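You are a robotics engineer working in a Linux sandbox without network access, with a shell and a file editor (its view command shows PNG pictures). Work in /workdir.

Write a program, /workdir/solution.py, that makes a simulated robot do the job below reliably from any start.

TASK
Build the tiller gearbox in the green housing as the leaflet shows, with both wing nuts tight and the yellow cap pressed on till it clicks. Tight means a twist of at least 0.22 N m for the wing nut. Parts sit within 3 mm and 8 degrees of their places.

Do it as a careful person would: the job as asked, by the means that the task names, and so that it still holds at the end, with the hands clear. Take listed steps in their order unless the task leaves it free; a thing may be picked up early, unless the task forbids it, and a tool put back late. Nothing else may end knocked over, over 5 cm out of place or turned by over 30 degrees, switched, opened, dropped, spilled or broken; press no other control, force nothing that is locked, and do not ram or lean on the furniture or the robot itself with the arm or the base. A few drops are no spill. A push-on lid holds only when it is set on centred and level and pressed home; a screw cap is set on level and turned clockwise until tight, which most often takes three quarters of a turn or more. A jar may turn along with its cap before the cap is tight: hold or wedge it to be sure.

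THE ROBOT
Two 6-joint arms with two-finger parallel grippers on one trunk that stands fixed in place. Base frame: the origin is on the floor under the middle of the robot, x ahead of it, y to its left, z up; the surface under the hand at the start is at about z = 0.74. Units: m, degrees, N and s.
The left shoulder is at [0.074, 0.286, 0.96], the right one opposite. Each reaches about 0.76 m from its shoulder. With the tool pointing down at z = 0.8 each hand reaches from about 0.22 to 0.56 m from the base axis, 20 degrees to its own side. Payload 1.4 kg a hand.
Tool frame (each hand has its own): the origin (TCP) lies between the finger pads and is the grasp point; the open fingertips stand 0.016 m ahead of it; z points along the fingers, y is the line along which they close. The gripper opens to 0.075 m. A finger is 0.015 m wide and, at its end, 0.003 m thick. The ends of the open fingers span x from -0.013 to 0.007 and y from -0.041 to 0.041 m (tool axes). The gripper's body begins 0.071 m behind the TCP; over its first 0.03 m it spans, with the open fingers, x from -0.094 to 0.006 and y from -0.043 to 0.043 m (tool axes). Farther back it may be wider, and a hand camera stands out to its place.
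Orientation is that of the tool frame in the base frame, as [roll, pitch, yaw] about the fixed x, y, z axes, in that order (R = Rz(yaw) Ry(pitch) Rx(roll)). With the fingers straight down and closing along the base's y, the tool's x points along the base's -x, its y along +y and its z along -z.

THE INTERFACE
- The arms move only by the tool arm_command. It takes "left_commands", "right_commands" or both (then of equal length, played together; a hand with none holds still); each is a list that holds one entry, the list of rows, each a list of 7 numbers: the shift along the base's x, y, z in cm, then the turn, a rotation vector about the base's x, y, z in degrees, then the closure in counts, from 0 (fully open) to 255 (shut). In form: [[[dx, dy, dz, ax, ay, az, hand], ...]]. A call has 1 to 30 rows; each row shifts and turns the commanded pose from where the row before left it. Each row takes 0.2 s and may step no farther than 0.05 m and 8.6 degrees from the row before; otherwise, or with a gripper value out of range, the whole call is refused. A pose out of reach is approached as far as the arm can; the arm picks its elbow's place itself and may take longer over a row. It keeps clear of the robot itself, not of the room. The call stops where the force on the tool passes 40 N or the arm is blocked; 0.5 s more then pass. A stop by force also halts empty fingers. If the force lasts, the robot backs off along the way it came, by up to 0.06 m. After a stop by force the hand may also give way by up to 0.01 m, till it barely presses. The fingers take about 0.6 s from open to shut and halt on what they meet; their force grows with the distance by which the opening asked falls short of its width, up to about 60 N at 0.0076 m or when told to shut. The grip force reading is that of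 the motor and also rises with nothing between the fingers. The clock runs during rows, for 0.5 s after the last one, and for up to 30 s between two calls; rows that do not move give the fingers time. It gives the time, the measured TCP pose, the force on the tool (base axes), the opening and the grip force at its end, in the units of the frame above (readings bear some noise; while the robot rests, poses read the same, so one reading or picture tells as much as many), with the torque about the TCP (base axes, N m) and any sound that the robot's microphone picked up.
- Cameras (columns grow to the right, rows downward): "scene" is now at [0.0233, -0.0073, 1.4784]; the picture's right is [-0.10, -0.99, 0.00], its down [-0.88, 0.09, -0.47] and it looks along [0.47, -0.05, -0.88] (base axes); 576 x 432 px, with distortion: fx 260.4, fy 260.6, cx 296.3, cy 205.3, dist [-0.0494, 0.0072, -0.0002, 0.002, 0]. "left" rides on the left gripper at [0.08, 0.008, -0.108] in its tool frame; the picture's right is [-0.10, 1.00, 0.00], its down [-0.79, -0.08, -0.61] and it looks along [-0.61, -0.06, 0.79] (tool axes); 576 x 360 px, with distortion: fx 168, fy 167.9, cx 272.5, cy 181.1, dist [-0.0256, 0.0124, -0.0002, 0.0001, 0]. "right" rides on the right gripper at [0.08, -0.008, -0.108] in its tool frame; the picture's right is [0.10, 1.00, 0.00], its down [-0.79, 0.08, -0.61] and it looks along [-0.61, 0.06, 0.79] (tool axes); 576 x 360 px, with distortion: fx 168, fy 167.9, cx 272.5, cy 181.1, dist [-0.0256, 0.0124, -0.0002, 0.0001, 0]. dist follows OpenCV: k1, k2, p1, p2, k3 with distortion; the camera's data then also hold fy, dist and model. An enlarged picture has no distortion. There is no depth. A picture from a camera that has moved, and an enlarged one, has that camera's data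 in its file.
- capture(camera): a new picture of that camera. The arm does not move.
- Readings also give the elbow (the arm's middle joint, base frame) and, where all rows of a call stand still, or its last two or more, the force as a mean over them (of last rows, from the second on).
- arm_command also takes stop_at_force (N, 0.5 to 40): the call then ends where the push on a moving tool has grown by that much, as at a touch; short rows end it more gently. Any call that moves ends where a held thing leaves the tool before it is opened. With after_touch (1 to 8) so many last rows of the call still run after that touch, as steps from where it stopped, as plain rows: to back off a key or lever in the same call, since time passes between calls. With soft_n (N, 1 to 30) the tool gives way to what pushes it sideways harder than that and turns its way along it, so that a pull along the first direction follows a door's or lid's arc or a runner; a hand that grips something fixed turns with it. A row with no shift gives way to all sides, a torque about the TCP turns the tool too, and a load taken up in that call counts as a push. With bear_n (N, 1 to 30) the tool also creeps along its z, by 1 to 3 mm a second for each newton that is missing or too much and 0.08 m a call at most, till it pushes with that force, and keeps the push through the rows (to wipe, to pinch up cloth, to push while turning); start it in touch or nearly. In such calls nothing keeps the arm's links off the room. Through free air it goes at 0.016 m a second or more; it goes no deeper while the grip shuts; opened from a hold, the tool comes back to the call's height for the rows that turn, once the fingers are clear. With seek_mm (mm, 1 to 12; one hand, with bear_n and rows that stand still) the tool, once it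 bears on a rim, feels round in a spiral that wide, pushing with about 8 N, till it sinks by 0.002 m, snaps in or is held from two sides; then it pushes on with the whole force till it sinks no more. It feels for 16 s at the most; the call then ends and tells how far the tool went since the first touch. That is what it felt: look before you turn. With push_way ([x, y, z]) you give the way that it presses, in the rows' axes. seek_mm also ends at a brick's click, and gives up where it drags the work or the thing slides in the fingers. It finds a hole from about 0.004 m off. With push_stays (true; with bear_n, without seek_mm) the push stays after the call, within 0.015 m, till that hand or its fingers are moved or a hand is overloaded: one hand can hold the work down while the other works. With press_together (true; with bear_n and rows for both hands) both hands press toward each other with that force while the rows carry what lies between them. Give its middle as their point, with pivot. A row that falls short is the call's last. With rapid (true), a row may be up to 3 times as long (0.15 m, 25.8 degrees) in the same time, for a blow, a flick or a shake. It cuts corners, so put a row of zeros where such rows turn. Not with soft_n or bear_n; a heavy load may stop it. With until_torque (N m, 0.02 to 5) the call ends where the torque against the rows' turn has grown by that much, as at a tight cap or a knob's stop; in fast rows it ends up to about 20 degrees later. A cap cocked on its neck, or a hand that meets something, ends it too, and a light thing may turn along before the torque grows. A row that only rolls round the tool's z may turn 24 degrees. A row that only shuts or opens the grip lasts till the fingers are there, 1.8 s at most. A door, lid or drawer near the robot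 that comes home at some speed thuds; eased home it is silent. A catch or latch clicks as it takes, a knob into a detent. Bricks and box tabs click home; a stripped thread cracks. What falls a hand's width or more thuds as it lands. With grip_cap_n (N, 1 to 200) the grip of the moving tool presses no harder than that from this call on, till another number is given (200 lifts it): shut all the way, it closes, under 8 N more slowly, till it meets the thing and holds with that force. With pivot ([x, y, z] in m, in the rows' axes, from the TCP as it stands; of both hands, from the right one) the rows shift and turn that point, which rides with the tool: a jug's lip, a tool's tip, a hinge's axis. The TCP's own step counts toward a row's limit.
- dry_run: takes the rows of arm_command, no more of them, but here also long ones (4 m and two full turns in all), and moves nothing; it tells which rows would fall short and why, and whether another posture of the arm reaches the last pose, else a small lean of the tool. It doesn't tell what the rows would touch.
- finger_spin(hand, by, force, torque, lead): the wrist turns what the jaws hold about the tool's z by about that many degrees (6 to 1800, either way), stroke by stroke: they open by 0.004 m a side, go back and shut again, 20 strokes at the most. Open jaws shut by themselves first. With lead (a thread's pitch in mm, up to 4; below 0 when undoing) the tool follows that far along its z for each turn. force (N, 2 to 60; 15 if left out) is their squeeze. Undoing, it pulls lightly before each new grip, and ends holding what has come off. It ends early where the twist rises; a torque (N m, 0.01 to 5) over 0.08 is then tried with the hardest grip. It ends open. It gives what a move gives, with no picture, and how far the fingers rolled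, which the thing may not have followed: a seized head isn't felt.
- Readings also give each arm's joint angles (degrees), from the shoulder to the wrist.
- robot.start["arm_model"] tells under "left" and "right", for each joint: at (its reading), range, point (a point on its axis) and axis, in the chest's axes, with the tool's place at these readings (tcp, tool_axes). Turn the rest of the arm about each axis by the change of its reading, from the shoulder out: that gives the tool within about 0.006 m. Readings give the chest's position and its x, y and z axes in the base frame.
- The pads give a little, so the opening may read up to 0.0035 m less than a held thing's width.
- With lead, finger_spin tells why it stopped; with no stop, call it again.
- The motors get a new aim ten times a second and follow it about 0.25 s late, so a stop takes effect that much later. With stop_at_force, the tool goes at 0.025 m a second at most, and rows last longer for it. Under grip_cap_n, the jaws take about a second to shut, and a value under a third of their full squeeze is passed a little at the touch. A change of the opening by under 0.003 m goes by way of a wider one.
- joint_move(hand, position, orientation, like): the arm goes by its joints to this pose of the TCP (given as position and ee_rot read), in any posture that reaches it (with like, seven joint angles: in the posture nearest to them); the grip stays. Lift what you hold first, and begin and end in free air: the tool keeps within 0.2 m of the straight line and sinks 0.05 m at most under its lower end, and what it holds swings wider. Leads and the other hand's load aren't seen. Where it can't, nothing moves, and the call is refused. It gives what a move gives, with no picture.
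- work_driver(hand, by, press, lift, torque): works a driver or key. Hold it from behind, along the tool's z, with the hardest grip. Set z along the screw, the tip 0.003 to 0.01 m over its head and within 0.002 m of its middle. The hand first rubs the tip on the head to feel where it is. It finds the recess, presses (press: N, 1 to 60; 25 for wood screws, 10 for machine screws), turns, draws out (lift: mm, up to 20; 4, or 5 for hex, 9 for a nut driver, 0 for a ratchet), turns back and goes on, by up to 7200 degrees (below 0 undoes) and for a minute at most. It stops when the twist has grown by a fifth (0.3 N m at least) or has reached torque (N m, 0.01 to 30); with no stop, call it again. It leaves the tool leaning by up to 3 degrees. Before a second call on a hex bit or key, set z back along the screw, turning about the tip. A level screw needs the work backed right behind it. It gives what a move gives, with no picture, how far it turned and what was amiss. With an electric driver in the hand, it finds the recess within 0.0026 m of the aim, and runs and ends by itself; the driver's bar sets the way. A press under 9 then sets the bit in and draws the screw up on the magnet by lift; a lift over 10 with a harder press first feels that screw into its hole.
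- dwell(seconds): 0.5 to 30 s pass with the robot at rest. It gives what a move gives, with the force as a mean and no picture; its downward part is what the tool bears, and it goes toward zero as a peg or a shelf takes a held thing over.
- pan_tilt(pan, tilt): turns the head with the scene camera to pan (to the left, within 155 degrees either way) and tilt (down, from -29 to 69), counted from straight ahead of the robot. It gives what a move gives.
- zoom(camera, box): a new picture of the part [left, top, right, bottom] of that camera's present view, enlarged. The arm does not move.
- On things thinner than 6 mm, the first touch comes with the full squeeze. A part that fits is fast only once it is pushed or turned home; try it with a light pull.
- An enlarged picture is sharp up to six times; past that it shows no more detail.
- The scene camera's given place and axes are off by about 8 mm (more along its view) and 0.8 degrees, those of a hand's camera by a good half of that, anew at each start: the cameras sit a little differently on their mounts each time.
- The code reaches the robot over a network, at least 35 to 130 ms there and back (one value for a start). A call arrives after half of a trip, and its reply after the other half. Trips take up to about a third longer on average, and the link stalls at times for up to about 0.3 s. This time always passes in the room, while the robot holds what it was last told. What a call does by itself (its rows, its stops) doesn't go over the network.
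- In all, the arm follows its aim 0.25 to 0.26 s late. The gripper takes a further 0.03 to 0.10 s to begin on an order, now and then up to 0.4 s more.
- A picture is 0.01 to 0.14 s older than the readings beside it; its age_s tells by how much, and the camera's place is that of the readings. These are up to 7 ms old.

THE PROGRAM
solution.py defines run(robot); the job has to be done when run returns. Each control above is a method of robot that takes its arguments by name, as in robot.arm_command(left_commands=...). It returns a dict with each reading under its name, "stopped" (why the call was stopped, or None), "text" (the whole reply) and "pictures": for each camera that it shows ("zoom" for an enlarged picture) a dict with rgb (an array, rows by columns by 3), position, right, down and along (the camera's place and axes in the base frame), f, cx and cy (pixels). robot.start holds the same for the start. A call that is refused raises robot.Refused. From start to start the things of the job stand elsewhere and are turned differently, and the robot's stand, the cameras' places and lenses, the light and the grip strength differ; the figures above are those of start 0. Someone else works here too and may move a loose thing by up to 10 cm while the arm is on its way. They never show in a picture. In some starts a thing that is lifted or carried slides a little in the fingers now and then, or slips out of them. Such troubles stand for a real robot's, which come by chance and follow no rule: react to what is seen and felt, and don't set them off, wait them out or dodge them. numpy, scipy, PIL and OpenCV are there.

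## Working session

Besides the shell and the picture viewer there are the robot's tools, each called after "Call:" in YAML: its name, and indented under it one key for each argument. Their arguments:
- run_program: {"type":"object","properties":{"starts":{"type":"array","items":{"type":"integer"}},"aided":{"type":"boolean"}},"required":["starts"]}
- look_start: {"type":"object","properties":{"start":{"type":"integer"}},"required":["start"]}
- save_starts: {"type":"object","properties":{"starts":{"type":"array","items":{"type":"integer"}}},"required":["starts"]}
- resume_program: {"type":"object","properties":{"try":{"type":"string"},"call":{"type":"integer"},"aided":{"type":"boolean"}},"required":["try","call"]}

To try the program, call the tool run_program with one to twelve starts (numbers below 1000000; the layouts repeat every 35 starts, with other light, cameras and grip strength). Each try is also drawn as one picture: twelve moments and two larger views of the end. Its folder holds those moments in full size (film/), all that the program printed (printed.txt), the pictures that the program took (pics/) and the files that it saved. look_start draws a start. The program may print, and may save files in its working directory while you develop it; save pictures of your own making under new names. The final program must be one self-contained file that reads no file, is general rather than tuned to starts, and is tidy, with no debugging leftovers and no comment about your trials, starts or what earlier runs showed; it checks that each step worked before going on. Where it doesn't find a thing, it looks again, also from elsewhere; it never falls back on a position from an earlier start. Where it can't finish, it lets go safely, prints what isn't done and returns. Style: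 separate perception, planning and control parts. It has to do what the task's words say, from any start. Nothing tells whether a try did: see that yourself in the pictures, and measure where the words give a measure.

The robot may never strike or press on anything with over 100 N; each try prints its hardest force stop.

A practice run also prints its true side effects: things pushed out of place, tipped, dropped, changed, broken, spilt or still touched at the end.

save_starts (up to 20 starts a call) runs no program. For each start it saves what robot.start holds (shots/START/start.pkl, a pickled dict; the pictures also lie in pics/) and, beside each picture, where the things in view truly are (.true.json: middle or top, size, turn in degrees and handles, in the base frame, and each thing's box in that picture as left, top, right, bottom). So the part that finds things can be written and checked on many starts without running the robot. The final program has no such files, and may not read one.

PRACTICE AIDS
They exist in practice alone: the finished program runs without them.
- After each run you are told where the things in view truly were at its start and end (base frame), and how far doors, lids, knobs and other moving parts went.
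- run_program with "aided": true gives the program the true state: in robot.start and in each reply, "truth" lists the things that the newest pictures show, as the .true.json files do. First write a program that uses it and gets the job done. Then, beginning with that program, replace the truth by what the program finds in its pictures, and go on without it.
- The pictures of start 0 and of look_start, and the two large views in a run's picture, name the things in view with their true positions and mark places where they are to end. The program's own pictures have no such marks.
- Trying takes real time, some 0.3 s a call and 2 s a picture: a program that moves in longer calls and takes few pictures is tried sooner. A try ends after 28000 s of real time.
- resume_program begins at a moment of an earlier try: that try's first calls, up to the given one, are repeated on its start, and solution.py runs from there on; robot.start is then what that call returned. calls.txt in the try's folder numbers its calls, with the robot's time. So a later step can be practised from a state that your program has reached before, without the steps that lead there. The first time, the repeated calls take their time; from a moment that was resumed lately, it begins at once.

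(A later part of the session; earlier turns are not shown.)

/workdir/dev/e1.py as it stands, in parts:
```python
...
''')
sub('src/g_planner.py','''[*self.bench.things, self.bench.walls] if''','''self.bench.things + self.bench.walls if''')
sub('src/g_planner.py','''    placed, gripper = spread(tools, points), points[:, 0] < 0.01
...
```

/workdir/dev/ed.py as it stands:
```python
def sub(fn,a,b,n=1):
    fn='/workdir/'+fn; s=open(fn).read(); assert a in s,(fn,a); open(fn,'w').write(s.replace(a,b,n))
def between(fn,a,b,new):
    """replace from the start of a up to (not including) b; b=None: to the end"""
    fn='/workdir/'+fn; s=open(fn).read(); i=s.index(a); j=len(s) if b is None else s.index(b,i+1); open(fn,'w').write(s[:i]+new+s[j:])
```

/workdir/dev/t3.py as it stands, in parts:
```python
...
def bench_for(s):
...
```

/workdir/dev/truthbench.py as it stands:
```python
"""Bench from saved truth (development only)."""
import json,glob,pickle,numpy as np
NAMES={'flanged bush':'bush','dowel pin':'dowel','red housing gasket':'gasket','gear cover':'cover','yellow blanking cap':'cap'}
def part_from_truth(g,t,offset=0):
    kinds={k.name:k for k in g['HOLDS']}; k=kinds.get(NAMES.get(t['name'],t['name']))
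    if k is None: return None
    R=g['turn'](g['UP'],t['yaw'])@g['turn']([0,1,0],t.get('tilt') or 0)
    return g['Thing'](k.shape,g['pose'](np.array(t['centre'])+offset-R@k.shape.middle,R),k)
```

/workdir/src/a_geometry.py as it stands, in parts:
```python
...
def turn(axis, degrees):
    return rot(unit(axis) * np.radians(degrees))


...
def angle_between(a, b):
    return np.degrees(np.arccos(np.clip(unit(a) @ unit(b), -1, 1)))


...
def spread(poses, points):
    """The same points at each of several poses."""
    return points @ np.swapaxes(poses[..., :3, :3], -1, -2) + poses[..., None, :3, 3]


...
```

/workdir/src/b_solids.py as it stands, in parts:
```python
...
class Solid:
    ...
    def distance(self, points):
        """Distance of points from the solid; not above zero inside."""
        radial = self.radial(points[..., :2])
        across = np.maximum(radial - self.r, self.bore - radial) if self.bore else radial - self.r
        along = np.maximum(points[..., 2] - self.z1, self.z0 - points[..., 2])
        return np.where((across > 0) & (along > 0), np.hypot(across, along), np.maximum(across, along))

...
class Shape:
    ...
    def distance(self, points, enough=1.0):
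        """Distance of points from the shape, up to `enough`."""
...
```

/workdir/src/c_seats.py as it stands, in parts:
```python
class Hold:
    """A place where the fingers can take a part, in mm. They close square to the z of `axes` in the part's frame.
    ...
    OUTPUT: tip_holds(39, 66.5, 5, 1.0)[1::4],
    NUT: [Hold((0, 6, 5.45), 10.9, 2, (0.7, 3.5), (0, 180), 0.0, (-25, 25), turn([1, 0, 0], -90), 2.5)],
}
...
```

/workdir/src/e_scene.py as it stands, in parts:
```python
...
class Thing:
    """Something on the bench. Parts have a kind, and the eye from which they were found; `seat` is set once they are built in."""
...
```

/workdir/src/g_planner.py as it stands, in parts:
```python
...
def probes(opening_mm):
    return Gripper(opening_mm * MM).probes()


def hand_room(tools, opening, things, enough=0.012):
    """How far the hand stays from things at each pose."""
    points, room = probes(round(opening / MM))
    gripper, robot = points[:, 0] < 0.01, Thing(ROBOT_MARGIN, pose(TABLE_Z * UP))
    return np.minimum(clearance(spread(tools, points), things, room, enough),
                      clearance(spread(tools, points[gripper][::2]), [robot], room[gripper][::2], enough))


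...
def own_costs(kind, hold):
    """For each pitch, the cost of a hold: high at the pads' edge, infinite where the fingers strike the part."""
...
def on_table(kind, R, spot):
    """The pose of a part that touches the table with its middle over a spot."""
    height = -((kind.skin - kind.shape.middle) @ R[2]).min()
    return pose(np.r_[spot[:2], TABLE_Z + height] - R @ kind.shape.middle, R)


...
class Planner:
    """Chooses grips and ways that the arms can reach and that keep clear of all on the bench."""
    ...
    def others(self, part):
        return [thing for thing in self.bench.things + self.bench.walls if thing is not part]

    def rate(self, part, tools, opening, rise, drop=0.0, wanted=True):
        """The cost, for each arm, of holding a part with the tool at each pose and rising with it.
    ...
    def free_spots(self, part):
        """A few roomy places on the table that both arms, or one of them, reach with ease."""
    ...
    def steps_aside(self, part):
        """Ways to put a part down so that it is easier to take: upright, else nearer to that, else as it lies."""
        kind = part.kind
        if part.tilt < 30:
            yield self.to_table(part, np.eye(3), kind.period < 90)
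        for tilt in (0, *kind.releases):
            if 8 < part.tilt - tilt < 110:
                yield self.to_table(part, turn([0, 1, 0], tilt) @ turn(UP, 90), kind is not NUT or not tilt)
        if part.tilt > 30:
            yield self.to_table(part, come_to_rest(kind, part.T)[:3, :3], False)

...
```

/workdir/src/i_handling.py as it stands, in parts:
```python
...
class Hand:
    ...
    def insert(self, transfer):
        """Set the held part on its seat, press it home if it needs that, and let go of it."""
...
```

```bash
cd /workdir; cat dev/t16.py; cat src/c_parts.py src/c_robot.py
```

```text
"""planner on a dropped part: t16.py START SEAT tilt spin x y heading..."""
from t3 import *
def trial(s,k,tilt,spin,xy,head):
    b,arms=bench_for(s); pl=Planner(b,arms); seat=SEATS[k]; o=[]
    for st in SEATS[:k]:
        p=next((p for p in b.loose if p.kind is st.kind),None)
        if p is None: p=Thing(st.kind.shape,None,st.kind); b.parts.append(p)
        p.T,p.seat=b.housing.T@st.T,st
    b.parts=[p for p in b.parts if p.seat or p.kind is not seat.kind]
    part=Thing(seat.kind.shape,on_table(seat.kind,turn(UP,head)@turn([0,1,0],tilt)@turn(UP,spin),np.array(xy)),seat.kind); b.parts.append(part)
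    for _ in range(5):
        t1=time.time(); t=pl.next_move(seat)
        if not t: o.append('NONE'); break
        lean=lambda T:np.degrees(np.arccos(-(T@t.grip)[2,2])); q=t.part
        o.append(f'{q.kind.name[:3]}:{t.arm.side[0]}{t.cost:.1f}/{lean(q.T):.0f}/{lean(t.goal):.0f}w{t.hold.width*1e3:.0f}'+(f's{t.stroke}' if t.stroke else '')+('' if t.seat else f'->{t.goal[:2,3].round(2)}t{angle_between(t.goal[:3,2],UP):.0f}')+f'({time.time()-t1:.0f}s)')
        if t.seat: break
        q.T=come_to_rest(q.kind,t.goal)
    print(s,seat.name,tilt,xy,head,*o,flush=True)
if __name__=='__main__':
    s,k,tilt,spin=map(int,sys.argv[1:5]); xy=tuple(map(float,sys.argv[5:7]))
    for head in sys.argv[7:]: trial(s,k,tilt,spin,xy,int(head))


# The housing's frame lies on the table under its middle, with x from the input shaft to the output shaft.
PLATE_Z, BOSS_Z, RIM_Z, STUD_Z = 7.9, 27.9, 44.2, 77.9
SHAFT_X = (-50.05, -8.05, 37.95)
STUD_X, DOWEL_Y = 96.0, 55.0
RIM_HALF, RIM_R, RIM_BORE = (47.8, 9.8), 39.1, 30.2
GASKET_THICKNESS = 1.5
BOARD_Z = 9.0


def lugs(z0, z1, stud_bore, dowel_bore, edges):
    solids = []
    for s in (1, -1):
        solids += [Solid(9.8, z0, z1, (s * STUD_X, 0), bore=stud_bore, edges=edges),
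                   Solid(9.8, z0, z1, (0, s * DOWEL_Y), bore=dowel_bore, edges=edges),
                   Solid(0.2, z0, z1, (s * 88, 0), (3, 9.6), edges=""),
                   Solid(0.2, z0, z1, (0, s * 47.5), (9.6, 1.8), edges="")]
    return solids


def housing_shape():
    solids = [Solid(RIM_R, 34.4, RIM_Z, half=RIM_HALF, bore=RIM_BORE, edges="tbij"),
              Solid(RIM_R - 3, PLATE_Z, 34.4, half=RIM_HALF, bore=RIM_BORE, edges=""),
              Solid(RIM_BORE, PLATE_Z, 13, half=RIM_HALF, edges=""), Solid(0.5, 0, PLATE_Z, half=(121.2, 69.0), edges="t")]
    solids += [Solid(13.45, 13, BOSS_Z, (x, 0), bore=9.45, edges="ti") for x in SHAFT_X]
    for s in (1, -1):
        solids += [Solid(3.95, RIM_Z, STUD_Z - 1.5, (s * STUD_X, 0), edges="s"),
                   Solid(2.9, RIM_Z, STUD_Z, (s * STUD_X, 0), edges="t"),
                   Solid(8.9, PLATE_Z, 34.4, (s * STUD_X, 0), edges=""),
                   Solid(8.9, PLATE_Z, 34.4, (0, s * DOWEL_Y), edges="")]
        solids += [Solid(5.4, PLATE_Z, 12, (s * 111, y), edges="t") for y in (59, -59)]
    return Shape(solids + lugs(34.4, RIM_Z, 0, 5.25, "tbi"), 2.5)


def gasket_shape():
    band = Solid(RIM_R, 0, GASKET_THICKNESS, half=RIM_HALF, bore=RIM_BORE, edges="ti")
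    return Shape([band] + lugs(0, GASKET_THICKNESS, 4.5, 5.4, "ti"), 2.0)


def cover_shape():
    solids = [Solid(RIM_R, 0, 5.4, half=RIM_HALF, edges="tb"),
              Solid(34.4, 5.4, 23.1, half=(47.4, 9.35), edges="t"),
              Solid(13.8, 23.1, 43, (SHAFT_X[1], 0), bore=6.55)]
    solids += [Solid(11.4, 23.1, 28.2, (x, 0), bore=6.45, edges="tbi") for x in SHAFT_X[::2]]
    for s in (1, -1):
        solids += [Solid(9.35, 0, 23.2, (s * STUD_X, 0), bore=4.5),
                   Solid(9.8, 0, 5.4, (0, s * DOWEL_Y), bore=5.4, edges="tbi")]
    return Shape(solids, 2.0)


def teeth(count, z0, z1):
    """The edges of a gear's teeth; the first tooth points along x."""
    root, tip = count - 2.8, count + 1.6
    outline = [(turn(UP, 360 * k / count) @ [x, y, 0])[:2] for k in range(count)
               for x, y in ((root, -1.8), (tip, -0.45), (tip, 0.45), (root, 1.8))]
    return plate_edges(outline + outline[:1], pose((0, 0, z0)), z1 - z0, range(1, 4 * count, 4))


def gear_shape(height, wheels, hub=(), toothed=0):
    """A shaft with wheels given as teeth, bottom and top. The teeth of one wheel are drawn, or all wheels plain."""
    solids = [Solid(5.95, 3.5, height - 3.5, edges="sT"), Solid(3.9, 0, height, edges="tb"),
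              Solid(5.95, wheels[-1][2], wheels[-1][2] + 1, edges="b")]
    solids += [Solid(count + 0.6, z0, z1, edges="tbs" if toothed is None else "") for count, z0, z1 in wheels]
    return Shape(solids + list(hub), 1.5, () if toothed is None else teeth(*wheels[toothed]))


def nut_shape():
    wing = [(8, 3.2), (12.1, 4.3), (18.6, 12.7), (17.5, 19), (12, 19), (6.8, 10.9)]
    bore = [turn(UP, angle) @ [4.3, 0, 0] for angle in range(0, 361, 12)]
    lines = [(a, b, -UP, -UP) for a, b in zip(bore, bore[1:])]
    for angle in (0, 180):
        lines += plate_edges(wing, pose(rotation=turn(UP, angle)) @ pose((0, 1.75, 0), turn([1, 0, 0], 90)), 3.5, (3, 4))
    wings = [Solid(0.1, z0, z1, (s * x, 0), (half, 1.6), edges="") for s in (1, -1)
             for x, half, z0, z1 in ((10, 2.5, 5, 13), (14.8, 2.6, 11.5, 18.9))]
    return Shape([Solid(8, 0, 10.9, bore=4.3)] + wings, 0.8, lines)


def screwed_plate(x, y):
    screws = [Solid(3.7, BOARD_Z, BOARD_Z + 1, (a * (x - 7), b * (y - 7)), edges="t") for a in (1, -1) for b in (1, -1)]
    return [Solid(0.5, 0, BOARD_Z, half=(x - 0.5, y - 0.5), edges="t")] + screws


def board_shape():
    sleeves = [Solid(13, BOARD_Z, 29, (x, 90.5), bore=6.7) for x in (-95, -15, 85)]
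    sleeves += [Solid(12, BOARD_Z, 17, (x, -4.8), bore=5.7) for x in (10, 70)]
    return Shape(screwed_plate(124.7, 134.8) + sleeves, 2.5)


def rack_shape():
    rails = [Solid(0.2, BOARD_Z, 17, (x, 0), (4.3, 59.5), edges="t") for x in (-45, 45)]
    return Shape(screwed_plate(75, 64.8) + rails, 2.5)


# Round steel things on the housing that look like a dowel's end: the studs and the bolts.
DECOYS = np.array([(s * x, y, z) for s in (1, -1) for x, y, z in
                   ((STUD_X, 0, STUD_Z), (STUD_X, 0, STUD_Z - 10), (111, 59, 12), (111, -59, 12))]) * MM
HOUSING, BOARD, RACK = housing_shape(), board_shape(), rack_shape()
LEAFLET = Shape([Solid(0.5, -4, 0, half=(209.5, 148), edges="t")], 5)
ROBOT = Shape([Solid(1, 105, 130, half=(155, 445))] + [Solid(60, 130, 270, (60, y)) for y in (300, -300)], 50)
# The room that the arms leave between a gripper and the robot's plate; the walls and the stock along them.
ROBOT_MARGIN = Shape([Solid(17, 89, 146, half=(155, 445))], 50)
SIDE_WALL, BACK_WALL, STOCK = (Shape([Solid(1, 0, height, half=half)], 200)
                               for height, half in ((900, (100, 600)), (900, (700, 100)), (130, (700, 100))))


class Kind:
    """A kind of part. Its frame has z along its axis and its origin at the end that is down in the gearbox.

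    period: the turn about the axis after which it looks the same, 0 if it is round. tilts: how its axis can lean
    when it rests on the table other than upright; slants: and when it leans on something. releases: the tilts
    at which it can be let go on its way to standing upright. plain: a shape without teeth, to search coarse
    pictures with. sure: the score from which a find is taken for real.
    """

    def __init__(self, name, count, shape, period=0, tilts=(), slants=(), releases=(), plain=None, sure=0.53, colour="steel"):
        self.name, self.count, self.shape, shape.colour = name, count, shape, colour
        self.period, self.tilts, self.slants, self.releases = period, tilts, slants, releases
        self.plain, self.sure, self.skin = plain or shape, sure, shape.skin(3 * MM)

    def alike(self, T, reference):
        """Of all poses in which the part looks as it does at T, the one nearest to a reference."""
        spin = spin_between(T, reference)
        return T @ spun(round(spin / self.period) * self.period if self.period else spin)


def gear_kind(name, tilts, slants, *measures):
    return Kind(name, 1, gear_shape(*measures), 360 / measures[1][0][0], tilts, slants, tilts[:-1], gear_shape(*measures, toothed=None), 0.46)


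DOUBLE_WHEELS = [(30, 20, 30), (14, 30, 44)]
BUSH = Kind("bush", 3, Shape([Solid(12.48, 21, 21.5, bore=7.5, edges="ti"), Solid(12.9, 20.3, 21, bore=7, edges="t"),
                              Solid(12.88, 13.9, 20.3, bore=6.32, edges="bis"), Solid(8.9, 1.2, 13.9, bore=6.32, edges="bs"),
                              Solid(8.0, 0.1, 1.2, bore=6.4, edges="j")], 1.0),
            tilts=(180, 76), slants=(25,), releases=(100,), colour="yellow")
PINION = gear_kind("input pinion", (99,), (66, 80), 81, [(12, 20, 30.2)])
DOUBLE = gear_kind("double gear", (53, 127), (36, 20, 70), 65, DOUBLE_WHEELS)
OUTPUT = gear_kind("output gear", (60, 122), (45, 25, 75), 89, [(32, 34, 44)], [Solid(10, 20, 34, edges="bs")])
DOUBLE_TOP = gear_shape(65, DOUBLE_WHEELS, toothed=1)
DOWEL = Kind("dowel", 2, Shape([Solid(4.97, 2, 22, edges="sTB"), Solid(3.85, 0.1, 23.9, edges="tb")], 0.7),
             tilts=(90,), slants=(60,))
GASKET = Kind("gasket", 1, gasket_shape(), 180, colour="red")
COVER = Kind("cover", 1, cover_shape(), 360, colour="green")
NUT = Kind("wing nut", 2, nut_shape(), 180, tilts=(128, 90), releases=(32, 95), sure=0.48)
CAP = Kind("cap", 1, Shape([Solid(16.9, 0.3, 10.5, edges="tbs"), Solid(16.2, 10.5, 11.2, edges="t")], 1.0),
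           tilts=(180, 90), slants=(22,), releases=(22, 100), colour="yellow")
SMALL_KINDS, LARGE_KINDS = (CAP, BUSH, OUTPUT, DOUBLE, PINION, NUT, DOWEL), (GASKET, COVER)


# The gripper in the tool's frame, in mm. Sections are given as z, the least x, and the finger's thickness.
TIP_Z, FRONT_X, FULL_OPENING = 16.0, 6.5, 75.2
FINGER = np.array([(TIP_Z, -5.0, 3.0), (-9, -28.5, 7.3), (-38, -58, 20.0), (-50, -94, 24.0), (-62, -94, 24.0)])
FINGER_OUTLINE = np.array([[(6.3, 3.62, 11.5), (6.3, 6.98, -8)], [(6.3, 8.24, -13), (6.3, 13.17, -25)],
                           [(3, 0.1, 16), (-4, 0.1, 16)], [(-8, 0.1, 12.58), (-18, 0.1, 1.58)],
                           [(6.45, 0.6, 15.5), (6.72, 2.6, 15.5)]])
HAND_BOXES = (((-94, -43, -95), (6.5, 43, -62)), ((-75, -31, -200), (-13, 31, -95)),
              ((68, -24, -137), (106, 24, -99)), ((-13, -14, -128), (68, 14, -116)))


class Gripper:
    """The fingers at one opening, with the hand behind them."""

    middle, reach = np.zeros(3), 0.13

    def __init__(self, opening):
        self.inner = opening / MM / 2
        self.corners = [np.vstack([self.section(z, side) for z in ends]) * MM
                        for side in (1, -1) for ends in zip(FINGER[:, 0], FINGER[1:, 0])]
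        self.corners.append(np.array(list(itertools.product(*zip(*HAND_BOXES[0])))) * MM)
        self.pieces = [ConvexHull(corners).equations for corners in self.corners]

    def section(self, z, side):
        """The four corners of a finger at one depth: front inner, front outer, back outer, back inner."""
        back, thickness = (np.interp(-z, -FINGER[:, 0], FINGER[:, k]) for k in (1, 2))
        inner, outer = side * self.inner, side * (self.inner + thickness)
        return np.array([(FRONT_X, inner, z), (FRONT_X, outer, z), (back, outer, z), (back, inner, z)])

    def hides(self, points, eye, skin=-0.5 * MM):
        hidden = np.zeros(len(points), bool)
        for planes in self.pieces:
            start, slope = points @ planes[:, :3].T + planes[:, 3] + skin, (eye - points) @ planes[:, :3].T
            t = -start / np.where(np.abs(slope) < 1e-12, 1e-12, slope)
            hidden |= np.where(slope < 0, t, 0).max(1).clip(0) < np.where(slope >= 0, t, 1).min(1)
        return hidden

    def edges(self, eye):
        """The outline of the open fingers' ends as the hand camera sees it."""
        lines = [(line + [0, self.inner, 0]) * [1, side, 1] for side in (1, -1) for line in FINGER_OUTLINE]
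        points = [np.linspace(a, b, 2 + int(np.linalg.norm(b - a) / 0.5)) for a, b in lines]
        return np.vstack(points) * MM, np.vstack([np.tile(unit(p[-1] - p[0]), (len(p), 1)) for p in points])

    def probes(self):
        """Points all over the surface, and the room that each one needs for the gaps between them."""
        rings = []
        for side in (1, -1):
            for z in (TIP_Z, 13, 10, 6, 2, -3, -8, -14, -21, -29, -38, -50, -62):
                rings.append(ring(self.section(z, side), 3.5 + (TIP_Z - z) * 0.12))
        for low, high in HAND_BOXES:
            for z in np.linspace(low[2], high[2], 2 + (high[2] - low[2]) // 30):
                rings.append(ring([(low[0], low[1], z), (high[0], low[1], z), (high[0], high[1], z), (low[0], high[1], z)], 16))
        points = np.vstack(rings)
        return points * MM, np.clip((TIP_Z - points[:, 2]) * 0.07, 0, 7) * MM


def ring(corners, step):
    corners = np.asarray(corners, float)
    return np.vstack([np.linspace(a, b, 1 + int(np.linalg.norm(b - a) / step), endpoint=False)
                      for a, b in zip(corners, np.roll(corners, -1, 0))])
```

```bash
cd /workdir; cat > dev/t17.py <<'E'
from t3 import *
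h=RIGHTING_HOLDS[NUT][0]
grips=h.grips((0,),PITCHES)[0]
room=NUT.shape.distance(spread(grips,probes(round(h.opening/MM-4))[0])).min(-1)
print([(int(p),round(r*1e3,1)) for p,r in zip(PITCHES,room) if -40<p<40])
print(own_costs(NUT,h)[(PITCHES>-40)&(PITCHES<40)])
print(h.grips((0,180),[0])[:,0].round(4))
E
python3 dev/t17.py
```

```text
[(-35, np.float64(-0.2)), (-30, np.float64(0.3)), (-25, np.float64(0.2)), (-20, np.float64(0.6)), (-15, np.float64(0.6)), (-10, np.float64(0.6)), (-5, np.float64(0.6)), (0, np.float64(0.6)), (5, np.float64(0.6)), (10, np.float64(0.6)), (15, np.float64(0.6)), (20, np.float64(0.6)), (25, np.float64(0.6)), (30, np.float64(0.6)), (35, np.float64(0.6))]
[inf inf inf inf inf inf inf inf inf inf inf inf inf inf inf]
[[[-1.     0.     0.     0.001]
  [ 0.     0.    -1.     0.018]
  [ 0.    -1.    -0.     0.005]
  [ 0.     0.     0.     1.   ]]

 [[ 1.    -0.     0.    -0.001]
  [-0.    -0.    -1.     0.018]
  [ 0.     1.    -0.     0.005]
  [ 0.     0.     0.     1.   ]]]
```

```bash
cd /workdir; python3 - <<'E'
import sys; sys.path.insert(0,'dev')
from ed import *
sub('src/c_seats.py',"""    NUT: [Hold((0, 6, 5.45), 10.9, 2, (0.7, 3.5), (0, 180), 0.0, (-25, 25), turn([1, 0, 0], -90), 2.5)],""",
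"""    NUT: [Hold((0, 6 * s, 5.45), 10.9, 2, (0.7, 3.5), (0, 180), 0.0, (-25, 25), turn([1, 0, 0], -90 * s), 2.8) for s in (1, -1)],""")
E
(timeout 280 python3 dev/t16.py 3 10 128 90 0.3 0.14 0 90 & timeout 280 python3 dev/t16.py 3 10 90 70 0.28 -0.02 0 90; wait)
```

```text
3 left wing nut 90 (0.28, -0.02) 0 NONE
3 left wing nut 128 (0.3, 0.14) 0 NONE
3 left wing nut 90 (0.28, -0.02) 90 NONE
3 left wing nut 128 (0.3, 0.14) 90 NONE
```

```bash
cd /workdir; cat src/i_handling.py src/j_job.py
```

```text
# ======================================================================================
# Control: handling one part
# ======================================================================================

# Where to try a part that is held up: mm aside, the direction from the camera's line of sight, degrees of turn.
TAPS = [(0, 0, 0), (0, 0, 0), (1.5, 0, 0.6), (1.5, 180, -0.6), (3, 0, 0), (3, 180, 0), (1.5, 90, -0.6), (1.5, 270, 0.6),
        (0, 0, 1.2), (0, 0, -1.2), (4.5, 0, 0), (4.5, 180, 0)]


class Hand:
    """An arm at work on the bench, steered by its camera."""

    def __init__(self, arm, head, bench, planner):
        self.arm, self.head, self.bench, self.planner = arm, head, bench, planner
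        self.part = self.held = self.hold = self.source = None
        self.aligned, self.depth_doubt = False, 0.0

    # ---------------------------------------------------------------- looking

    def fix(self, around=None):
        """Look at the housing and take from it where the tool truly is."""
        arm, housing = self.arm, self.bench.housing
        wide = not self.aligned or self.part and self.part.kind in LARGE_KINDS
        view = arm.look(housing.middle if around is None else around, 0.2 if wide else 0.125)
        view.blockers += [(part.shape, part.T) for part in self.bench.loose if part is not self.part]
        view.blockers += [(self.part.shape, arm.T @ self.held)] if self.part else []
        shape, sigma = self.bench.assembly(), freedom(20, 8)
        fit = refine([view], shape, housing.T, sigma, (8, 5, 3, 2)) if self.aligned else Fit(housing.T)
        if fit.score < 0.55:
            guesses = [raised(turned_about(housing.T, housing.middle, turn(UP, a)), z)
                       for a in (-5, -2.5, 0, 2.5, 5) for z in (-0.02, 0, 0.02)]
            rough = locate(view, shape, guesses, 0.06, sigma, keep=5)
            fit = max(fit, refine([view], shape, rough.T, sigma, (10, 6, 4, 3, 2)), key=lambda f: f.score)
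        LOG("fix", "%.2f" % fit.score, fit.count, (difference(fit.T, housing.T) * [1e3, 1e3, 1e3, 57, 57, 57]).round(1), (np.sqrt(np.diag(fit.doubt)) * [1e3, 1e3, 1e3, 57, 57, 57]).round(2))
        if fit.score < 0.4:
            raise Trouble("the hand's camera does not find the housing")
        arm.reconcile(housing.T, fit.T, shape.middle, fit.doubt)
        self.aligned = True
        view.pose, view.blockers = arm.T @ arm.mount, [(Gripper(arm.opening), arm.T)]
        return view

    def sight(self, part, within):
        """Look for a loose part near its known pose, and bring that pose and the arm's into agreement."""
        kind, lean = part.kind, 1.5 if min(part.tilt, 180 - part.tilt) < 6 else 8
        view = self.bench.furnish(self.arm.look(part.middle, max(part.shape.reach + within, 0.03) * 1.5), [part])
        fit = follow_part(view.for_parts(), kind, part.T, within, freedom(8, (lean, lean, 10)))
        seen = kind.alike(fit.T, part.T)
        LOG("find", kind.name, "%.2f" % fit.score, fit.count, (difference(seen, part.T) * [1e3, 1e3, 1e3, 57, 57, 57]).round(1))
        if fit.score < 0.58 * kind.sure:
            raise Lost("the " + kind.name + " is not where it was seen")
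        doubt = freedom((3, 3, 1.5), (2 * lean, 2 * lean, 30))
        if np.linalg.norm(seen[:2, 3] - part.T[:2, 3]) > 0.014 or angle_between(seen[:3, 2], part.T[:3, 2]) > 9:
            doubt *= [10, 10, 3, 10, 10, 10]
        part.T = self.arm.reconcile(part.T, seen, part.shape.middle, np.diag(doubt ** 2), depth_blur(view, kind, seen))

    def witness(self):
        """Let the scene camera tell where a large held part is, since that hides the housing from the hand."""
        arm, housing, shape, T = self.arm, self.bench.housing, self.part.shape, self.arm.T @ self.held
        view = self.head.look(housing.middle + 0.03 * UP, 0.14)
        view.blockers = [(Gripper(arm.opening), arm.T), (shape, T)]
        base = refine([view], self.bench.assembly(), housing.T, freedom(0.5, 0.02), (3, 2))
        view.pose = housing.T @ inv(base.T) @ view.pose
        fit = refine([view], shape, T, freedom(3, 1.5), (10, 6, 4, 3, 2), but=T)
        LOG("witness %.2f %.2f" % (base.score, fit.score), fit.count, (difference(base.T, housing.T)[:3] / MM).round(1), (difference(fit.T, T) * [1e3, 1e3, 1e3, 57, 57, 57]).round(1), (np.sqrt(np.diag(fit.doubt)) * [1e3, 1e3, 1e3, 57, 57, 57]).round(2))
        if fit.score > 0.3:
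            arm.reconcile(fit.T, T, shape.middle, fit.doubt + np.diag(freedom(0.2, 0.1) ** 2))

    def inspect(self):
        """Measure how the part sits in the fingers; it may have slid, swung or turned between the pads."""
        arm, part, sigma = self.arm, self.part, freedom((3, 1, 3), (2, 6, 6))
        if arm.opening < self.hold.width - 5 * MM:
            raise Trouble("the " + part.kind.name + " has slipped out of the fingers")
        view = arm.look(apply(arm.T @ self.held, part.shape.middle), part.shape.reach * 1.5 + 0.006)
        view.pose, view.blockers = arm.mount, [(Gripper(self.hold.width), np.eye(4))]
        fit = follow_part(view, part.kind, self.held, 0.006, sigma)
        if fit.score < 0.47:
            step = min(np.degrees(5 * MM / part.shape.reach), 10)
            guesses = [turned_about(self.held, self.hold.pad, turn([0, 1, 0], k * step)) for k in range(-5, 6)]
            guesses += [self.held @ spun(spin) for spin in range(-45, 46, 10) if part.kind is NUT]
            wider = find_part(view, part.kind, guesses, 0.012, sigma, normal=None)
            fit = wider if wider.score > fit.score + 0.03 else fit
        fit.T = part.kind.alike(fit.T, self.held)
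        LOG("held", part.kind.name, "%.2f" % fit.score, fit.count, (difference(fit.T, self.held) * [1e3, 1e3, 1e3, 57, 57, 57]).round(1))
        if fit.score > 0.32:
            blur = depth_blur(view, part.kind, fit.T)
            moved = apply(fit.T, part.shape.middle) - apply(self.held, part.shape.middle)
            farther = unit(blur) * (moved @ unit(blur))
            self.depth_doubt += 2 * np.sum((moved - farther) ** 2)
            doubted = blur @ blur / (blur @ blur + self.depth_doubt)
            self.held, self.depth_doubt = shifted(fit.T, -doubted * farther), self.depth_doubt * doubted
            LOG("   farther %.1f doubted %.2f" % (moved @ unit(blur) / MM, doubted))

    # ---------------------------------------------------------------- moving

    def travel(self, goal, opening=None):
        """Go to a pose by a clear way, with the fingers at an opening if they are empty."""
        arm = self.arm
        path = self.planner.route(arm, goal, max(opening or 0, arm.opening), self.part, self.part and self.held)
        arm.closure = arm.closure if opening is None else closure_for(opening)
        arm.move(path + [goal])

    def align(self):
        """Learn the arm's errors from looks at the housing in several postures."""
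        middle, base = self.bench.housing.middle, self.arm.kinematics.base
        for yaw, pitch in ((45, 0), (0, 25), (-45, 10)):
            R = tool_rotation(heading(middle - base) + yaw * np.sign(base[1]), pitch)
            goal = pose(middle + 0.17 * UP + R[:, 0] * [0.03, 0.03, 0] - R[:, 2] * [0.13, 0.13, 0], R)
            self.travel(self.arm.true_pose(self.planner.lifted(self.arm, goal, 0)))
            self.fix()

    def park(self):
        if np.linalg.norm(self.arm.miss(self.arm.home, np.zeros(3))) > 0.04:
            self.travel(self.arm.home)

    def pick(self, transfer):
        """Take a part and lift it clear of what it stood on; returns False if it lies too unlike the plan for that."""
        arm, part, hold, grip = self.arm, transfer.part, transfer.hold, transfer.grip
        opening = self.planner.opening(part, part.T @ grip, hold)
        self.travel(backed(part.T @ grip, BACK_OFF), opening)
        planned = part.T
        self.sight(part, 0.02)
        shift, angle = gap(part.T, planned)
        if shift > 0.014 or angle > 9:
            return False
        if np.linalg.norm(arm.miss(backed(part.T @ grip, BACK_OFF), hold.pad)) > 7 * MM:
            arm.move([backed(part.T @ grip, BACK_OFF - 0.008)], 0.3)
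            self.sight(part, 0.005)
        arm.settle([backed(part.T @ grip, d) for d in (0.022, 0)], hold.pad, 1.3 * MM)
        if hold.scrapes:
            arm.lower(part.T @ grip, hold.pad, -5 * MM, 2.5 * MM)
        held = inv(arm.T) @ part.T
        if np.linalg.norm(arm.miss(part.T @ grip, hold.pad)) < 5 * MM:
            arm.follow([0])
        LOG("gripped %.1f of %.1f" % (arm.opening / MM, hold.width / MM))
        if not -4 * MM < arm.opening - hold.width < 2 * MM:
            self.back_off(opening)
            raise Lost("the fingers missed the " + part.kind.name)
        self.part, self.hold, self.source, self.depth_doubt = part, hold, part.T, (2.5 * MM) ** 2
        self.held = shifted(held, [0, -apply(held, hold.at)[1], 0])
        up = raised(arm.T, LIFT)
        for _ in range(2):
            arm.move([up], 0.2)
            arm.learn(up, 0.6)
            if arm.miss(up, hold.pad)[2] < 6 * MM:
                break
        if arm.miss(up, hold.pad)[2] > 0.7 * LIFT:
            self.part = None
            self.back_off(opening)
            raise Lost("the " + part.kind.name + " is stuck")
        self.inspect()
        return True

    def back_off(self, opening):
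        """Stop pressing, open the fingers and draw them back."""
        arm, here = self.arm, self.arm.T
        arm.sag = np.zeros(6)
        eased = arm.rows_through([here], 0.3)
        arm.follow(eased + [opening] + arm.rows_through([backed(here, BACK_OFF)] * 2, 0.25, eased[-1]))

    def release(self):
        self.part.T, self.part = self.arm.T @ self.held, None
        self.back_off(self.hold.width + 7 * MM)

    def put_down(self, goal):
        """Lower the held part till it is borne, and let go of it."""
        arm, part = self.arm, self.part
        self.travel(raised(goal, LIFT) @ inv(self.held))
        arm.settle([raised(goal, 8 * MM) @ inv(self.held)], self.held[:3, 3], 2 * MM)
        arm.lower(goal @ inv(self.held), self.held[:3, 3], -8 * MM)
        self.release()
        part.T = goal if goal is self.source else come_to_rest(part.kind, part.T)

    def withdraw(self):
        """Get clear of whatever the hand was at, with the part if that is still in the fingers."""
        arm = self.arm
        if self.part:
            arm.send([0])
            if arm.opening < self.hold.width - 5 * MM:
                self.bench.parts.remove(self.part)
                self.part = None
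        if self.part:
            arm.sag = np.zeros(6)
            arm.move([arm.true_pose(self.planner.lifted(arm, arm.T, min(arm.T[2, 3] + 0.05, TABLE_Z + 0.16)))], 0.25)
        elif hand_room(arm.T, arm.opening, self.bench.things) < 0.011:
            self.back_off(min(arm.opening + 7 * MM, 0.06))

    def scan(self, goal, point, doubtful):
        """Look at a place from close by, for doubtful finds and for new ones; returns those that stay in doubt."""
        self.travel(goal, 0.075)
        view = self.arm.look(point, 0.16)
        self.bench.confirm(view, doubtful)
        return doubtful + self.bench.detect([view])

    def meshed(self, seat, goal):
        """The goal with the held gear turned so that its teeth fall between those of the gear before it."""
        if seat.kind not in MESHES:
            return goal
        kind, there, here = MESHES[seat.kind]
        before, line = next(part for part in self.bench.parts if part.kind is kind), self.bench.housing.T
        wanted = 180 + 180 / here + spin_between(before.T, line) * there / here
        return goal @ spun(wrap(wanted + spin_between(goal, line), 360 / here))

    def bring(self, transfer):
        """Bring the held part over its seat; returns the goal, turned as the part and the hand need it."""
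        seat, goal = transfer.seat, transfer.goal
        if not seat.spins:
            goal = self.meshed(seat, goal @ spun(spin_between(goal, goal @ transfer.grip @ self.held)))
        self.travel(raised(goal, seat.travel + 0.011) @ inv(self.held))
        self.measure()
        return self.meshed(seat, goal)

    def measure(self):
        """Find anew where the held part is against the housing."""
        self.inspect()
        self.fix()
        if self.part.kind in LARGE_KINDS:
            self.witness()

    def aside(self, reach, angle):
        """A level shift by some mm, at an angle to the camera's line of sight to the held part."""
        sight = self.arm.T[:3, :3] @ (self.held[:3, 3] - self.arm.mount[:3, 3])
        return turn(UP, heading(sight) + angle) @ [reach * MM, 0, 0]

    def sound(self, seat, left):
        """Where the housing's face bears a small part, correct that part's distance from the camera by the height of it."""
        arm, lower = self.arm, left - seat.travel
        sight = unit(self.held[:3, 3] - arm.mount[:3, 3])
        slope = -(arm.T[:3, :3] @ sight)[2]
        if seat.kind not in (BUSH, DOWEL) or not -3 * MM < lower < 7 * MM:
            return False
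        gain = self.depth_doubt * slope / (self.depth_doubt * slope ** 2 + (0.7 * MM) ** 2)
        self.held, self.depth_doubt = shifted(self.held, gain * lower * sight), self.depth_doubt * (1 - gain * slope)
        LOG("sounded %.1f -> %.1f" % (lower / MM, gain * lower / MM))
        return abs(gain * lower) > 1.2 * MM

    def grope(self, goal, level):
        """Slide the held part in growing rings over the rim that bears it at a level; tells whether it has sunk in."""
        arm, point, tool = self.arm, self.held[:3, 3], goal @ inv(self.held)
        centre = arm.miss(tool, point) * [1, 1, 0] + (level - 6 * MM) * UP
        for radius in (3, 4.5, 6, 7.5):
            ring = [self.aside(radius, angle) for angle in range(0, 420, 24)] + [np.zeros(3)] * 2
            shakes = 0.7 * (-1) ** np.arange(len(ring))
            arm.follow([arm.aim_for(shifted(tool, centre + offset), shake) for offset, shake in zip(ring, shakes)] + [arm.aim_for(shifted(tool, centre))])
            miss = arm.miss(tool, point)
            LOG("grope", radius, (miss / MM).round(1), arm.force)
            if np.linalg.norm(miss[:2]) > 8 * MM:
                break
            if -miss[2] < level - 2.5 * MM:
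                self.held = inv(arm.T) @ shifted(arm.T @ self.held, miss * [1, 1, 0])
                return True
            centre += miss * [0.5, 0.5, 0]
        return False

    def feel_in(self, seat, goal):
        """Lower the held part till it may be let go. Where it is held up, feel for the hole, or lift it and try anew."""
        arm, level, taps = self.arm, seat.travel, 0
        ends = np.array([(-STUD_X, 0, 0), (STUD_X, 0, 0)] if seat.spins else [(0, 0, 0)]) * MM
        on_teeth = 0.014 if seat.kind in MESHES else 0
        for _ in range(12):
            reach, angle, spin = TAPS[taps]
            if level < on_teeth:
                reach, spin = 0, wrap(taps * 0.382, 1) * seat.kind.period
            target = shifted(goal, self.aside(reach, angle)) @ spun(spin)
< truncated lines 266-276 >
...], 0.8 * MM)
            if left < seat.drop + 2 * MM and np.linalg.norm(arm.miss(goal @ inv(self.held), self.held[:3, 3])[:2]) < 8 * MM:
                return
            level, taps = left if left > seat.drop else seat.travel, 1 if left < level - 4 * MM else taps + 1
            LOG("held up at %.1f" % (left / MM))
        raise Trouble("the " + seat.name + " does not go in")

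    def check(self, part, seat, goal):
        """See whether a part that was let go sits on its seat; if that is not plain, look from elsewhere and take the best look."""
        def sits(fit, least, slack):
            off = difference(fit.T, goal) / slack
            return fit.score > least and np.linalg.norm(off[:2]) < 2.5 * MM and off[2] < 2.2 * MM and np.linalg.norm(off[3:5]) < 0.1

        middle, looks = apply(goal, part.shape.middle), []
        while len(looks) < 3 and not any(sits(fit, 0.37, 1) for fit, _ in looks):
            if looks:
                self.travel(self.planner.vantage(self.arm, middle))
            view = self.fix(middle)
            view = self.bench.furnish(self.arm.look(middle, 0.07) if part.shape.reach < 0.03 else view, [part])
            view = view if part.shape.colour == "steel" else view.for_parts()
            fits = [fit_part([view], part.kind, raised(goal, z * MM), freedom((0.7, 0.7, 4), (2, 2, 6)), spans=(6, 4, 3, 2)) for z in (0, 4, 8)]
            looks.append((max(fits, key=lambda fit: fit.score), view))
            LOG("check %.2f" % looks[-1][0].score, looks[-1][0].count, (difference(looks[-1][0].T, goal) * [1e3, 1e3, 1e3, 57, 57, 57]).round(1))
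        fit, view = max(looks, key=lambda look: look[0].score + sits(look[0], 0.37, 1))
        part.T = fit.T if fit.score > 0.3 else part.T
        if not sits(fit, 0.3, 1.35):
            raise Trouble("the " + seat.name + " is not on its seat")
        part.T, part.seat = small_wheel(view, fit.T) if part.kind is DOUBLE else fit.T, seat

    def press_home(self):
        """Press the held part down ever harder until it clicks."""
        arm, aim = self.arm, self.arm.aim
        for depth in np.arange(8, 57, 8) * MM:
            clicked = "snap" in arm.heard
            arm.follow([raised(aim, -depth)])
            LOG("press", depth / MM, arm.force)
            if clicked:
                return
        raise Trouble("the " + self.part.kind.name + " does not click")

    def insert(self, transfer):
        """Set the held part on its seat, press it home if it needs that, and let go of it."""
        part, seat, goal = self.part, transfer.seat, self.bring(transfer)
        self.arm.heard = ""
        self.feel_in(seat, goal)
        if seat.kind is CAP:
            self.press_home()
        self.release()
        self.check(part, seat, goal)


class NutTurner:
    """Turns a wing nut down its stud, stroke by stroke. Angles run clockwise from where the hand sets the nut on."""

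    REST, LEAD, TORQUE = 7.5 * MM, 1.25 * MM, 0.4

    def __init__(self, hand, transfer):
        self.hand, self.arm, self.transfer = hand, hand.arm, transfer
        self.nut, self.goal, self.long_end = transfer.part, transfer.goal, 187 if transfer.stroke == LONG_STROKE else 97
        self.angle = self.turned = self.height = 0.0

    @property
    def place(self):
        """The nut's pose on the stud if it had sunk as far as it has, but not turned."""
        return raised(self.goal, max(self.REST - self.LEAD * self.turned / 360, 0))

    @property
    def hub_angle(self):
        """The hand's angle at which the fingers stand along the wings; a quarter turn from it they face their tips."""
        return (heading(inv(self.hand.held)[:3, 1]) - 90 + self.turned) % 180

    def tool(self, angle, rise=0.0):
        return raised(self.place, rise) @ spun(-angle) @ inv(self.hand.held)

    def swing(self, end, rise, first=(), most=20, **options):
        """After some first steps, swing the hand about the stud by `most` degrees a row; tells whether a twist stopped it."""
        arm = self.arm
        q = arm.solve(np.array([self.tool(angle) for angle in np.linspace(self.angle, end, 13)]))
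        travel = np.degrees(np.abs(np.diff(np.nan_to_num(q), axis=0)).sum(0)) / [5, 5, 5, 7, 7, 20]
        angles = np.linspace(self.angle, end, 2 + int(max(*travel, abs(end - self.angle) / most)))
        stopped = arm.send([*first, *(arm.aim_for(self.tool(a, rise)) for a in angles[1:])], rapid=True, **options)["stopped"]
        self.angle = angles.mean() + spin_between(arm.T @ self.hand.held, self.goal @ spun(-angles.mean()))
        LOG("swing to %.0f: %.0f" % (end, self.angle), "turned %.0f" % self.turned, "w %.1f" % (arm.opening / MM), (arm.miss(self.tool(self.angle), self.hand.held[:3, 3]) / MM).round(1), arm.force, arm.torque)
        if stopped and "torque" not in stopped:
            raise Trouble("the arm was stopped: " + stopped)
        return bool(stopped)

    def twist(self, end, opening, most=20, press=2.5 * MM):
        """Grip the nut and turn it; tells whether the torque stopped the hand, which goes by the first row that turns."""
        start = self.angle
        tight = self.swing(end, -press, [opening], most, until_torque=self.TORQUE)
        self.turned += self.angle - start
        return tight

    def look(self):
        """Correct the count of turns by how the wings stand; returns by how much the nut lagged, None if it is not seen."""
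        expected, sigma = self.place @ spun(-self.turned), freedom((3, 3, 1.5), (2, 2, 10))
        view = self.hand.bench.furnish(self.arm.look(apply(expected, NUT.shape.middle), 0.035), [self.nut])
        fit = follow_part(view, NUT, expected, 0.005, sigma)
        if fit.score < 0.47:
            guesses = [expected @ spun(spin) for spin in np.arange(0, 180, 9)]
            fit = max(fit, find_part(view, NUT, guesses, 0.006, sigma, keep=5, normal=None), key=lambda f: f.score)
        lag = wrap(spin_between(expected, fit.T) - 60, 180) + 60
        LOG("   nut %.2f" % fit.score, ((fit.T[:3, 3] - self.goal[:3, 3]) / MM).round(1), "lag %.0f" % lag)
        if fit.score < 0.27:
            return None
        self.turned, self.height = self.turned - lag, fit.T[2, 3] - self.goal[2, 3]
        self.nut.T = self.place @ spun(-self.turned)
        return lag

    def regrip(self):
        """Let go, and swing the open fingers back to the hub or the wings' tips; returns by how much the nut had lagged."""
        lagged, askew = 0.0, 0
        for _ in range(6):
            self.swing(self.hub_angle % 90 + askew, MM, [self.arm.aim_for(self.tool(self.angle, MM)), NUT_OPENING])
            if np.linalg.norm(self.arm.miss(self.tool(self.angle, MM), self.hand.held[:3, 3])) > 3 * MM:
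                self.arm.settle([self.tool(self.angle, MM)], self.hand.held[:3, 3], 2 * MM)
            lag = self.look()
            lagged += lag or 0
            if lag is not None and abs(lag) < 9 and not askew:
                return lagged
            askew = 0 if lag is not None else askew + 10
        raise Lost("the wing nut is not on its stud")

    def start_thread(self):
        """Set the held nut on the stud and give it a first stroke; a light pull tells whether it has caught."""
        arm, hand, seat = self.arm, self.hand, self.transfer.seat
        self.goal = hand.bring(self.transfer)
        for reach, angle, _ in TAPS:
            target = shifted(self.goal, hand.aside(reach, angle))
            arm.settle([raised(target, seat.travel + 3.5 * MM) @ inv(hand.held)], hand.held[:3, 3], 0.9 * MM)
            hand.measure()
            arm.lower(target @ inv(hand.held), hand.held[:3, 3], 2 * MM)
            self.angle = self.turned = 0.0
            cocked = self.twist(self.long_end, 0, 12, 5 * MM)
            low = arm.T[2, 3]
            arm.place([self.tool(self.angle, 0.012)])
            LOG("pull: rose %.1f" % ((arm.T[2, 3] - low) / MM), arm.force)
            if arm.T[2, 3] - low < 6 * MM and not cocked:
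                self.nut.T, hand.part = self.place @ spun(-self.turned), None
                hand.held = inv(self.transfer.grip) @ spun(spin_between(inv(self.transfer.grip), hand.held))
                return
            self.swing(0, 0.012)
        raise Trouble("the " + seat.name + " does not catch on its thread")

    def come_back(self):
        """Bring the open hand to a nut that is on its stud already."""
        hand, sunk = self.hand, self.REST - np.clip(self.nut.T[2, 3] - self.goal[2, 3], 0, self.REST)
        hand.held, self.turned = inv(self.transfer.grip), 180 * round(2 * sunk / self.LEAD) + spin_between(self.nut.T, self.goal)
        hand.travel(self.tool(0, BACK_OFF), NUT_OPENING)
        hand.fix()
        self.arm.settle([self.tool(0, rise) for rise in (0.025, MM)], hand.held[:3, 3], 1.5 * MM)

    def run_down(self):
        """Turn the nut on till it is snug, and then till it withstands a slow stroke with the full squeeze."""
        self.regrip()
        snug = False
        for _ in range(50):
            if not snug:
                by_hub = abs(wrap(self.angle - self.hub_angle, 180)) < 45
                snug = self.twist(self.long_end, 0) if by_hub else self.twist(97, 0.033)
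                snug |= self.regrip() > 25
                continue
            stopped = self.twist(min(self.angle + 70, self.transfer.stroke), 0, 4)
            gripped = self.arm.opening > 0.012
            snug = gripped and stopped or self.regrip() > 20
            if gripped and snug:
                return
        raise Trouble("the wing nut does not go tight")

    def screw_on(self):
        """Fetch the nut, unless it is on its stud already, turn it tight, and see that it is down on the cover."""
        hand, off = self.hand, difference(self.nut.T, self.goal)
        if np.linalg.norm(off[:2]) < 7 * MM and self.nut.tilt < 12:
            self.come_back()
        elif hand.pick(self.transfer):
            self.start_thread()
        else:
            return
        self.run_down()
        hand.back_off(NUT_OPENING)
        height = self.height
        self.look()
        if min(height, self.height) > 3.5 * MM:
            raise Trouble("the wing nut binds before it is down")
        self.nut.seat = self.transfer.seat


# ======================================================================================
# The job
# ======================================================================================

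class Job:
    """Fills the seats in the leaflet's order, and starts afresh from a look round when a step goes wrong."""

    def __init__(self, robot):
        arms = [Arm(robot, side) for side in ("left", "right")]
        for arm in arms:
            arm.swing_home()
            arm.calibrate()
        head = Head(robot)
        self.survey = Survey(head)
        self.bench = self.survey.bench
        self.planner = Planner(self.bench, arms)
        self.hands = {arm: Hand(arm, head, self.bench, self.planner) for arm in arms}

    def hand_of(self, arm):
        """A hand that is ready for work, with the other one out of its way."""
        for other in self.hands.values():
            if other.arm is not arm:
                other.park()
        if not self.hands[arm].aligned:
            self.hands[arm].align()
        return self.hands[arm]

    def take_stock(self, thorough):
        """Find all loose parts, from close by where the scene camera does not show them."""
        bench = self.bench
        for hand in self.hands.values():
            hand.park()
        doubtful, spots = self.survey.look_round()
        LOG("stock", *["%s %.2f %s t%.0f;" % (p.kind.name, p.score, p.middle, p.tilt) for p in bench.loose])
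        for point in bench.hiding_places([part.middle for part in doubtful if bench.missing(part.kind)], spots, thorough):
            if not any(bench.missing(kind) for kind in SMALL_KINDS):
                break
            lookout = self.planner.lookout(point)
            if lookout:
                doubtful = self.hand_of(lookout[0]).scan(lookout[1], point, doubtful)
                LOG("scanned", point, [kind.name for kind in SMALL_KINDS if bench.missing(kind)])
        for part in sorted(doubtful, key=lambda part: -part.weight):
            bench.add(part, 0.65)

    def step(self, seat):
        """Move one part toward filling a seat. A strained plan is dropped if it was made before its arm's errors were known."""
        plan = self.planner.next_move(seat)
        if not plan:
            for part in [part for part in self.bench.loose if part.kind is seat.kind]:
                self.bench.forget(part)
            raise Trouble("no hand can take a " + seat.kind.name + " to its place")
        LOG("PLAN", seat.name, plan.arm.side, "cost %.1f" % plan.cost, plan.part.kind.name, plan.part.middle, "lean %.0f" % angle_between((plan.part.T @ plan.grip)[:3, 2], -UP), "" if plan.seat else plan.goal[:3, 3])
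        well_founded, hand = self.hands[plan.arm].aligned or plan.cost < 2, self.hand_of(plan.arm)
        try:
            if well_founded and plan.seat and seat.kind is NUT:
                NutTurner(hand, plan).screw_on()
            elif well_founded and hand.pick(plan):
                hand.insert(plan) if plan.seat else hand.put_down(plan.goal)
        except Lost:
            self.bench.forget(plan.part)
            raise

    def free_hands(self):
        """Get both hands clear and empty."""
        for hand in self.hands.values():
            for _ in range(3):
                try:
                    hand.withdraw()
                    if hand.part:
                        hand.put_down(self.planner.resting_place(hand.arm, hand.part, hand.held, hand.source))
                    hand.park()
                    break
                except Trouble as trouble:
                    print(f"While getting clear: {trouble}.")

    def fill(self, seat):
        """Work at a seat till its part is in place, or till too much has gone wrong; tells whether it is filled."""
        troubles, stale = 0, False
        for _ in range(20):
            self.planner.whim = 2.0 * min(troubles, 3)
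            try:
                if stale or not any(part.kind is seat.kind for part in self.bench.loose):
                    self.take_stock(thorough=troubles > 1)
                stale = False
                self.step(seat)
            except Trouble as trouble:
                print(f"At the {seat.name}: {trouble}.")
                LOG("TROUBLE", seat.name, trouble)
                troubles, stale = troubles + 1, True
                self.free_hands()
            if self.bench.filled(seat) or troubles > 7:
                break
        return self.bench.filled(seat)


def run(robot):
    left = list(SEATS)
    try:
        job = Job(robot)
        while left and job.fill(left[0]):
            left.pop(0)
        job.free_hands()
    except Trouble as trouble:
        print("Giving up:", trouble)
    print("Not done: " + ", ".join(seat.name for seat in left) if left else "The gearbox is built.")
```

```bash
cd /workdir; cat > dev/t17.py <<'E'
from t3 import *
b,arms=bench_for(3); pl=Planner(b,arms)
b.parts=[p for p in b.parts if p.kind is not NUT]
for tilt,spin in ((90,70),(128,90)):
  part=Thing(NUT.shape,on_table(NUT,turn([0,1,0],tilt)@turn(UP,spin),np.array([0.28,-0.02])),NUT); b.parts.append(part)
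  for h in RIGHTING_HOLDS[NUT]:
    own=own_costs(NUT,h); grips=h.grips(h.spins,PITCHES)
    picks=pl.rate(part,part.T@grips,h.opening,LIFT,wanted=np.isfinite(own))+own
    print(tilt,own[np.isfinite(own)].round(1),picks.min())
    for t in (32,95):
      R=turn([0,1,0],t)@turn(UP,90)
      goals=[on_table(NUT,turn(UP,a)@R,s) for s in pl.free_spots(part) for a in range(0,360,30)]
      print(' goal',t,min(pl.rate(part,g@grips,h.opening,LIFT,0,np.isfinite(own)).min() for g in goals))
      g=goals[0]; T=g@grips[0,36]; print('  lean',angle_between(T[:3,2],-UP),hand_room(T,h.opening,pl.others(part)))
  b.parts.remove(part)
E
python3 dev/t17.py
```

```text
90 [] inf
 goal 32 inf
  lean 57.99999999999999 -0.0286567367861826
 goal 95 inf
  lean 4.999999999999992 0.009823197143412843
90 [] inf
 goal 32 inf
  lean 122.0 -0.14029709197845575
 goal 95 inf
  lean 175.0 -0.21907894598981614
128 [] inf
 goal 32 inf
  lean 57.99999999999999 -0.0286567367861826
 goal 95 inf
  lean 4.999999999999992 0.009823197143412843
128 [] inf
 goal 32 inf
  lean 122.0 -0.14029709197845575
 goal 95 inf
  lean 175.0 -0.21907894598981614
```

```bash
cd /workdir; python3 - <<'E'
import sys; sys.path.insert(0,'dev')
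from ed import *
sub('src/c_seats.py',"-90 * s), 2.8) for s","-90 * s), 3) for s")
sub('src/g_planner.py',"turn([0, 1, 0], tilt) @ turn(UP, 90), kind","turn([0, 1, 0], tilt) @ turn(UP, np.copysign(90, part.T[2, 1])), kind")
E
python3 dev/t17.py; (timeout 280 python3 dev/t16.py 3 10 128 90 0.3 0.14 0 90 & timeout 280 python3 dev/t16.py 3 10 90 -70 0.28 -0.02 0 90; wait)
```

```text
90 [0.1 0.  0.  0.  0.  0.  0.  0.  0.  0. ] 0.34343605552131223
 goal 32 7.749729373993331
  lean 57.99999999999999 -0.0286567367861826
 goal 95 0.36522108843537404
  lean 4.999999999999992 0.009779619272039075
90 [0.1 0.  0.  0.  0.  0.  0.  0.  0.  0. ] inf
 goal 32 inf
  lean 122.0 -0.14029709197845575
 goal 95 inf
  lean 175.0 -0.21907894598981614
128 [0.1 0.  0.  0.  0.  0.  0.  0.  0.  0. ] 3.0180469676574044
 goal 32 7.749729373993331
  lean 57.99999999999999 -0.0286567367861826
 goal 95 0.36522108843537404
  lean 4.999999999999992 0.009779619272039075
128 [0.1 0.  0.  0.  0.  0.  0.  0.  0.  0. ] inf
 goal 32 inf
  lean 122.0 -0.14029709197845575
 goal 95 inf
  lean 175.0 -0.21907894598981614
3 left wing nut 90 (0.28, -0.02) 0 win:r20.3/40/60w11->[0.3  0.03]t32(5s) win:l2.3/5/5w16s195(1s)
3 left wing nut 128 (0.3, 0.14) 0 win:l17.1/38/58w11->[0.24 0.08]t32(45s) win:l4.1/0/0w37s195(3s)
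3 left wing nut 90 (0.28, -0.02) 90 win:r91.1/5/5w11->[ 0.25 -0.  ]t90(37s) win:r13.3/20/58w11->[ 0.28 -0.07]t32(7s) win:l2.5/5/5w16s195(1s)
3 left wing nut 128 (0.3, 0.14) 90 win:l72.8/38/5w11->[ 0.23 -0.  ]t95(59s) win:r18.7/20/60w11->[0.3  0.03]t32(4s) win:l2.3/5/5w16s195(1s)
```

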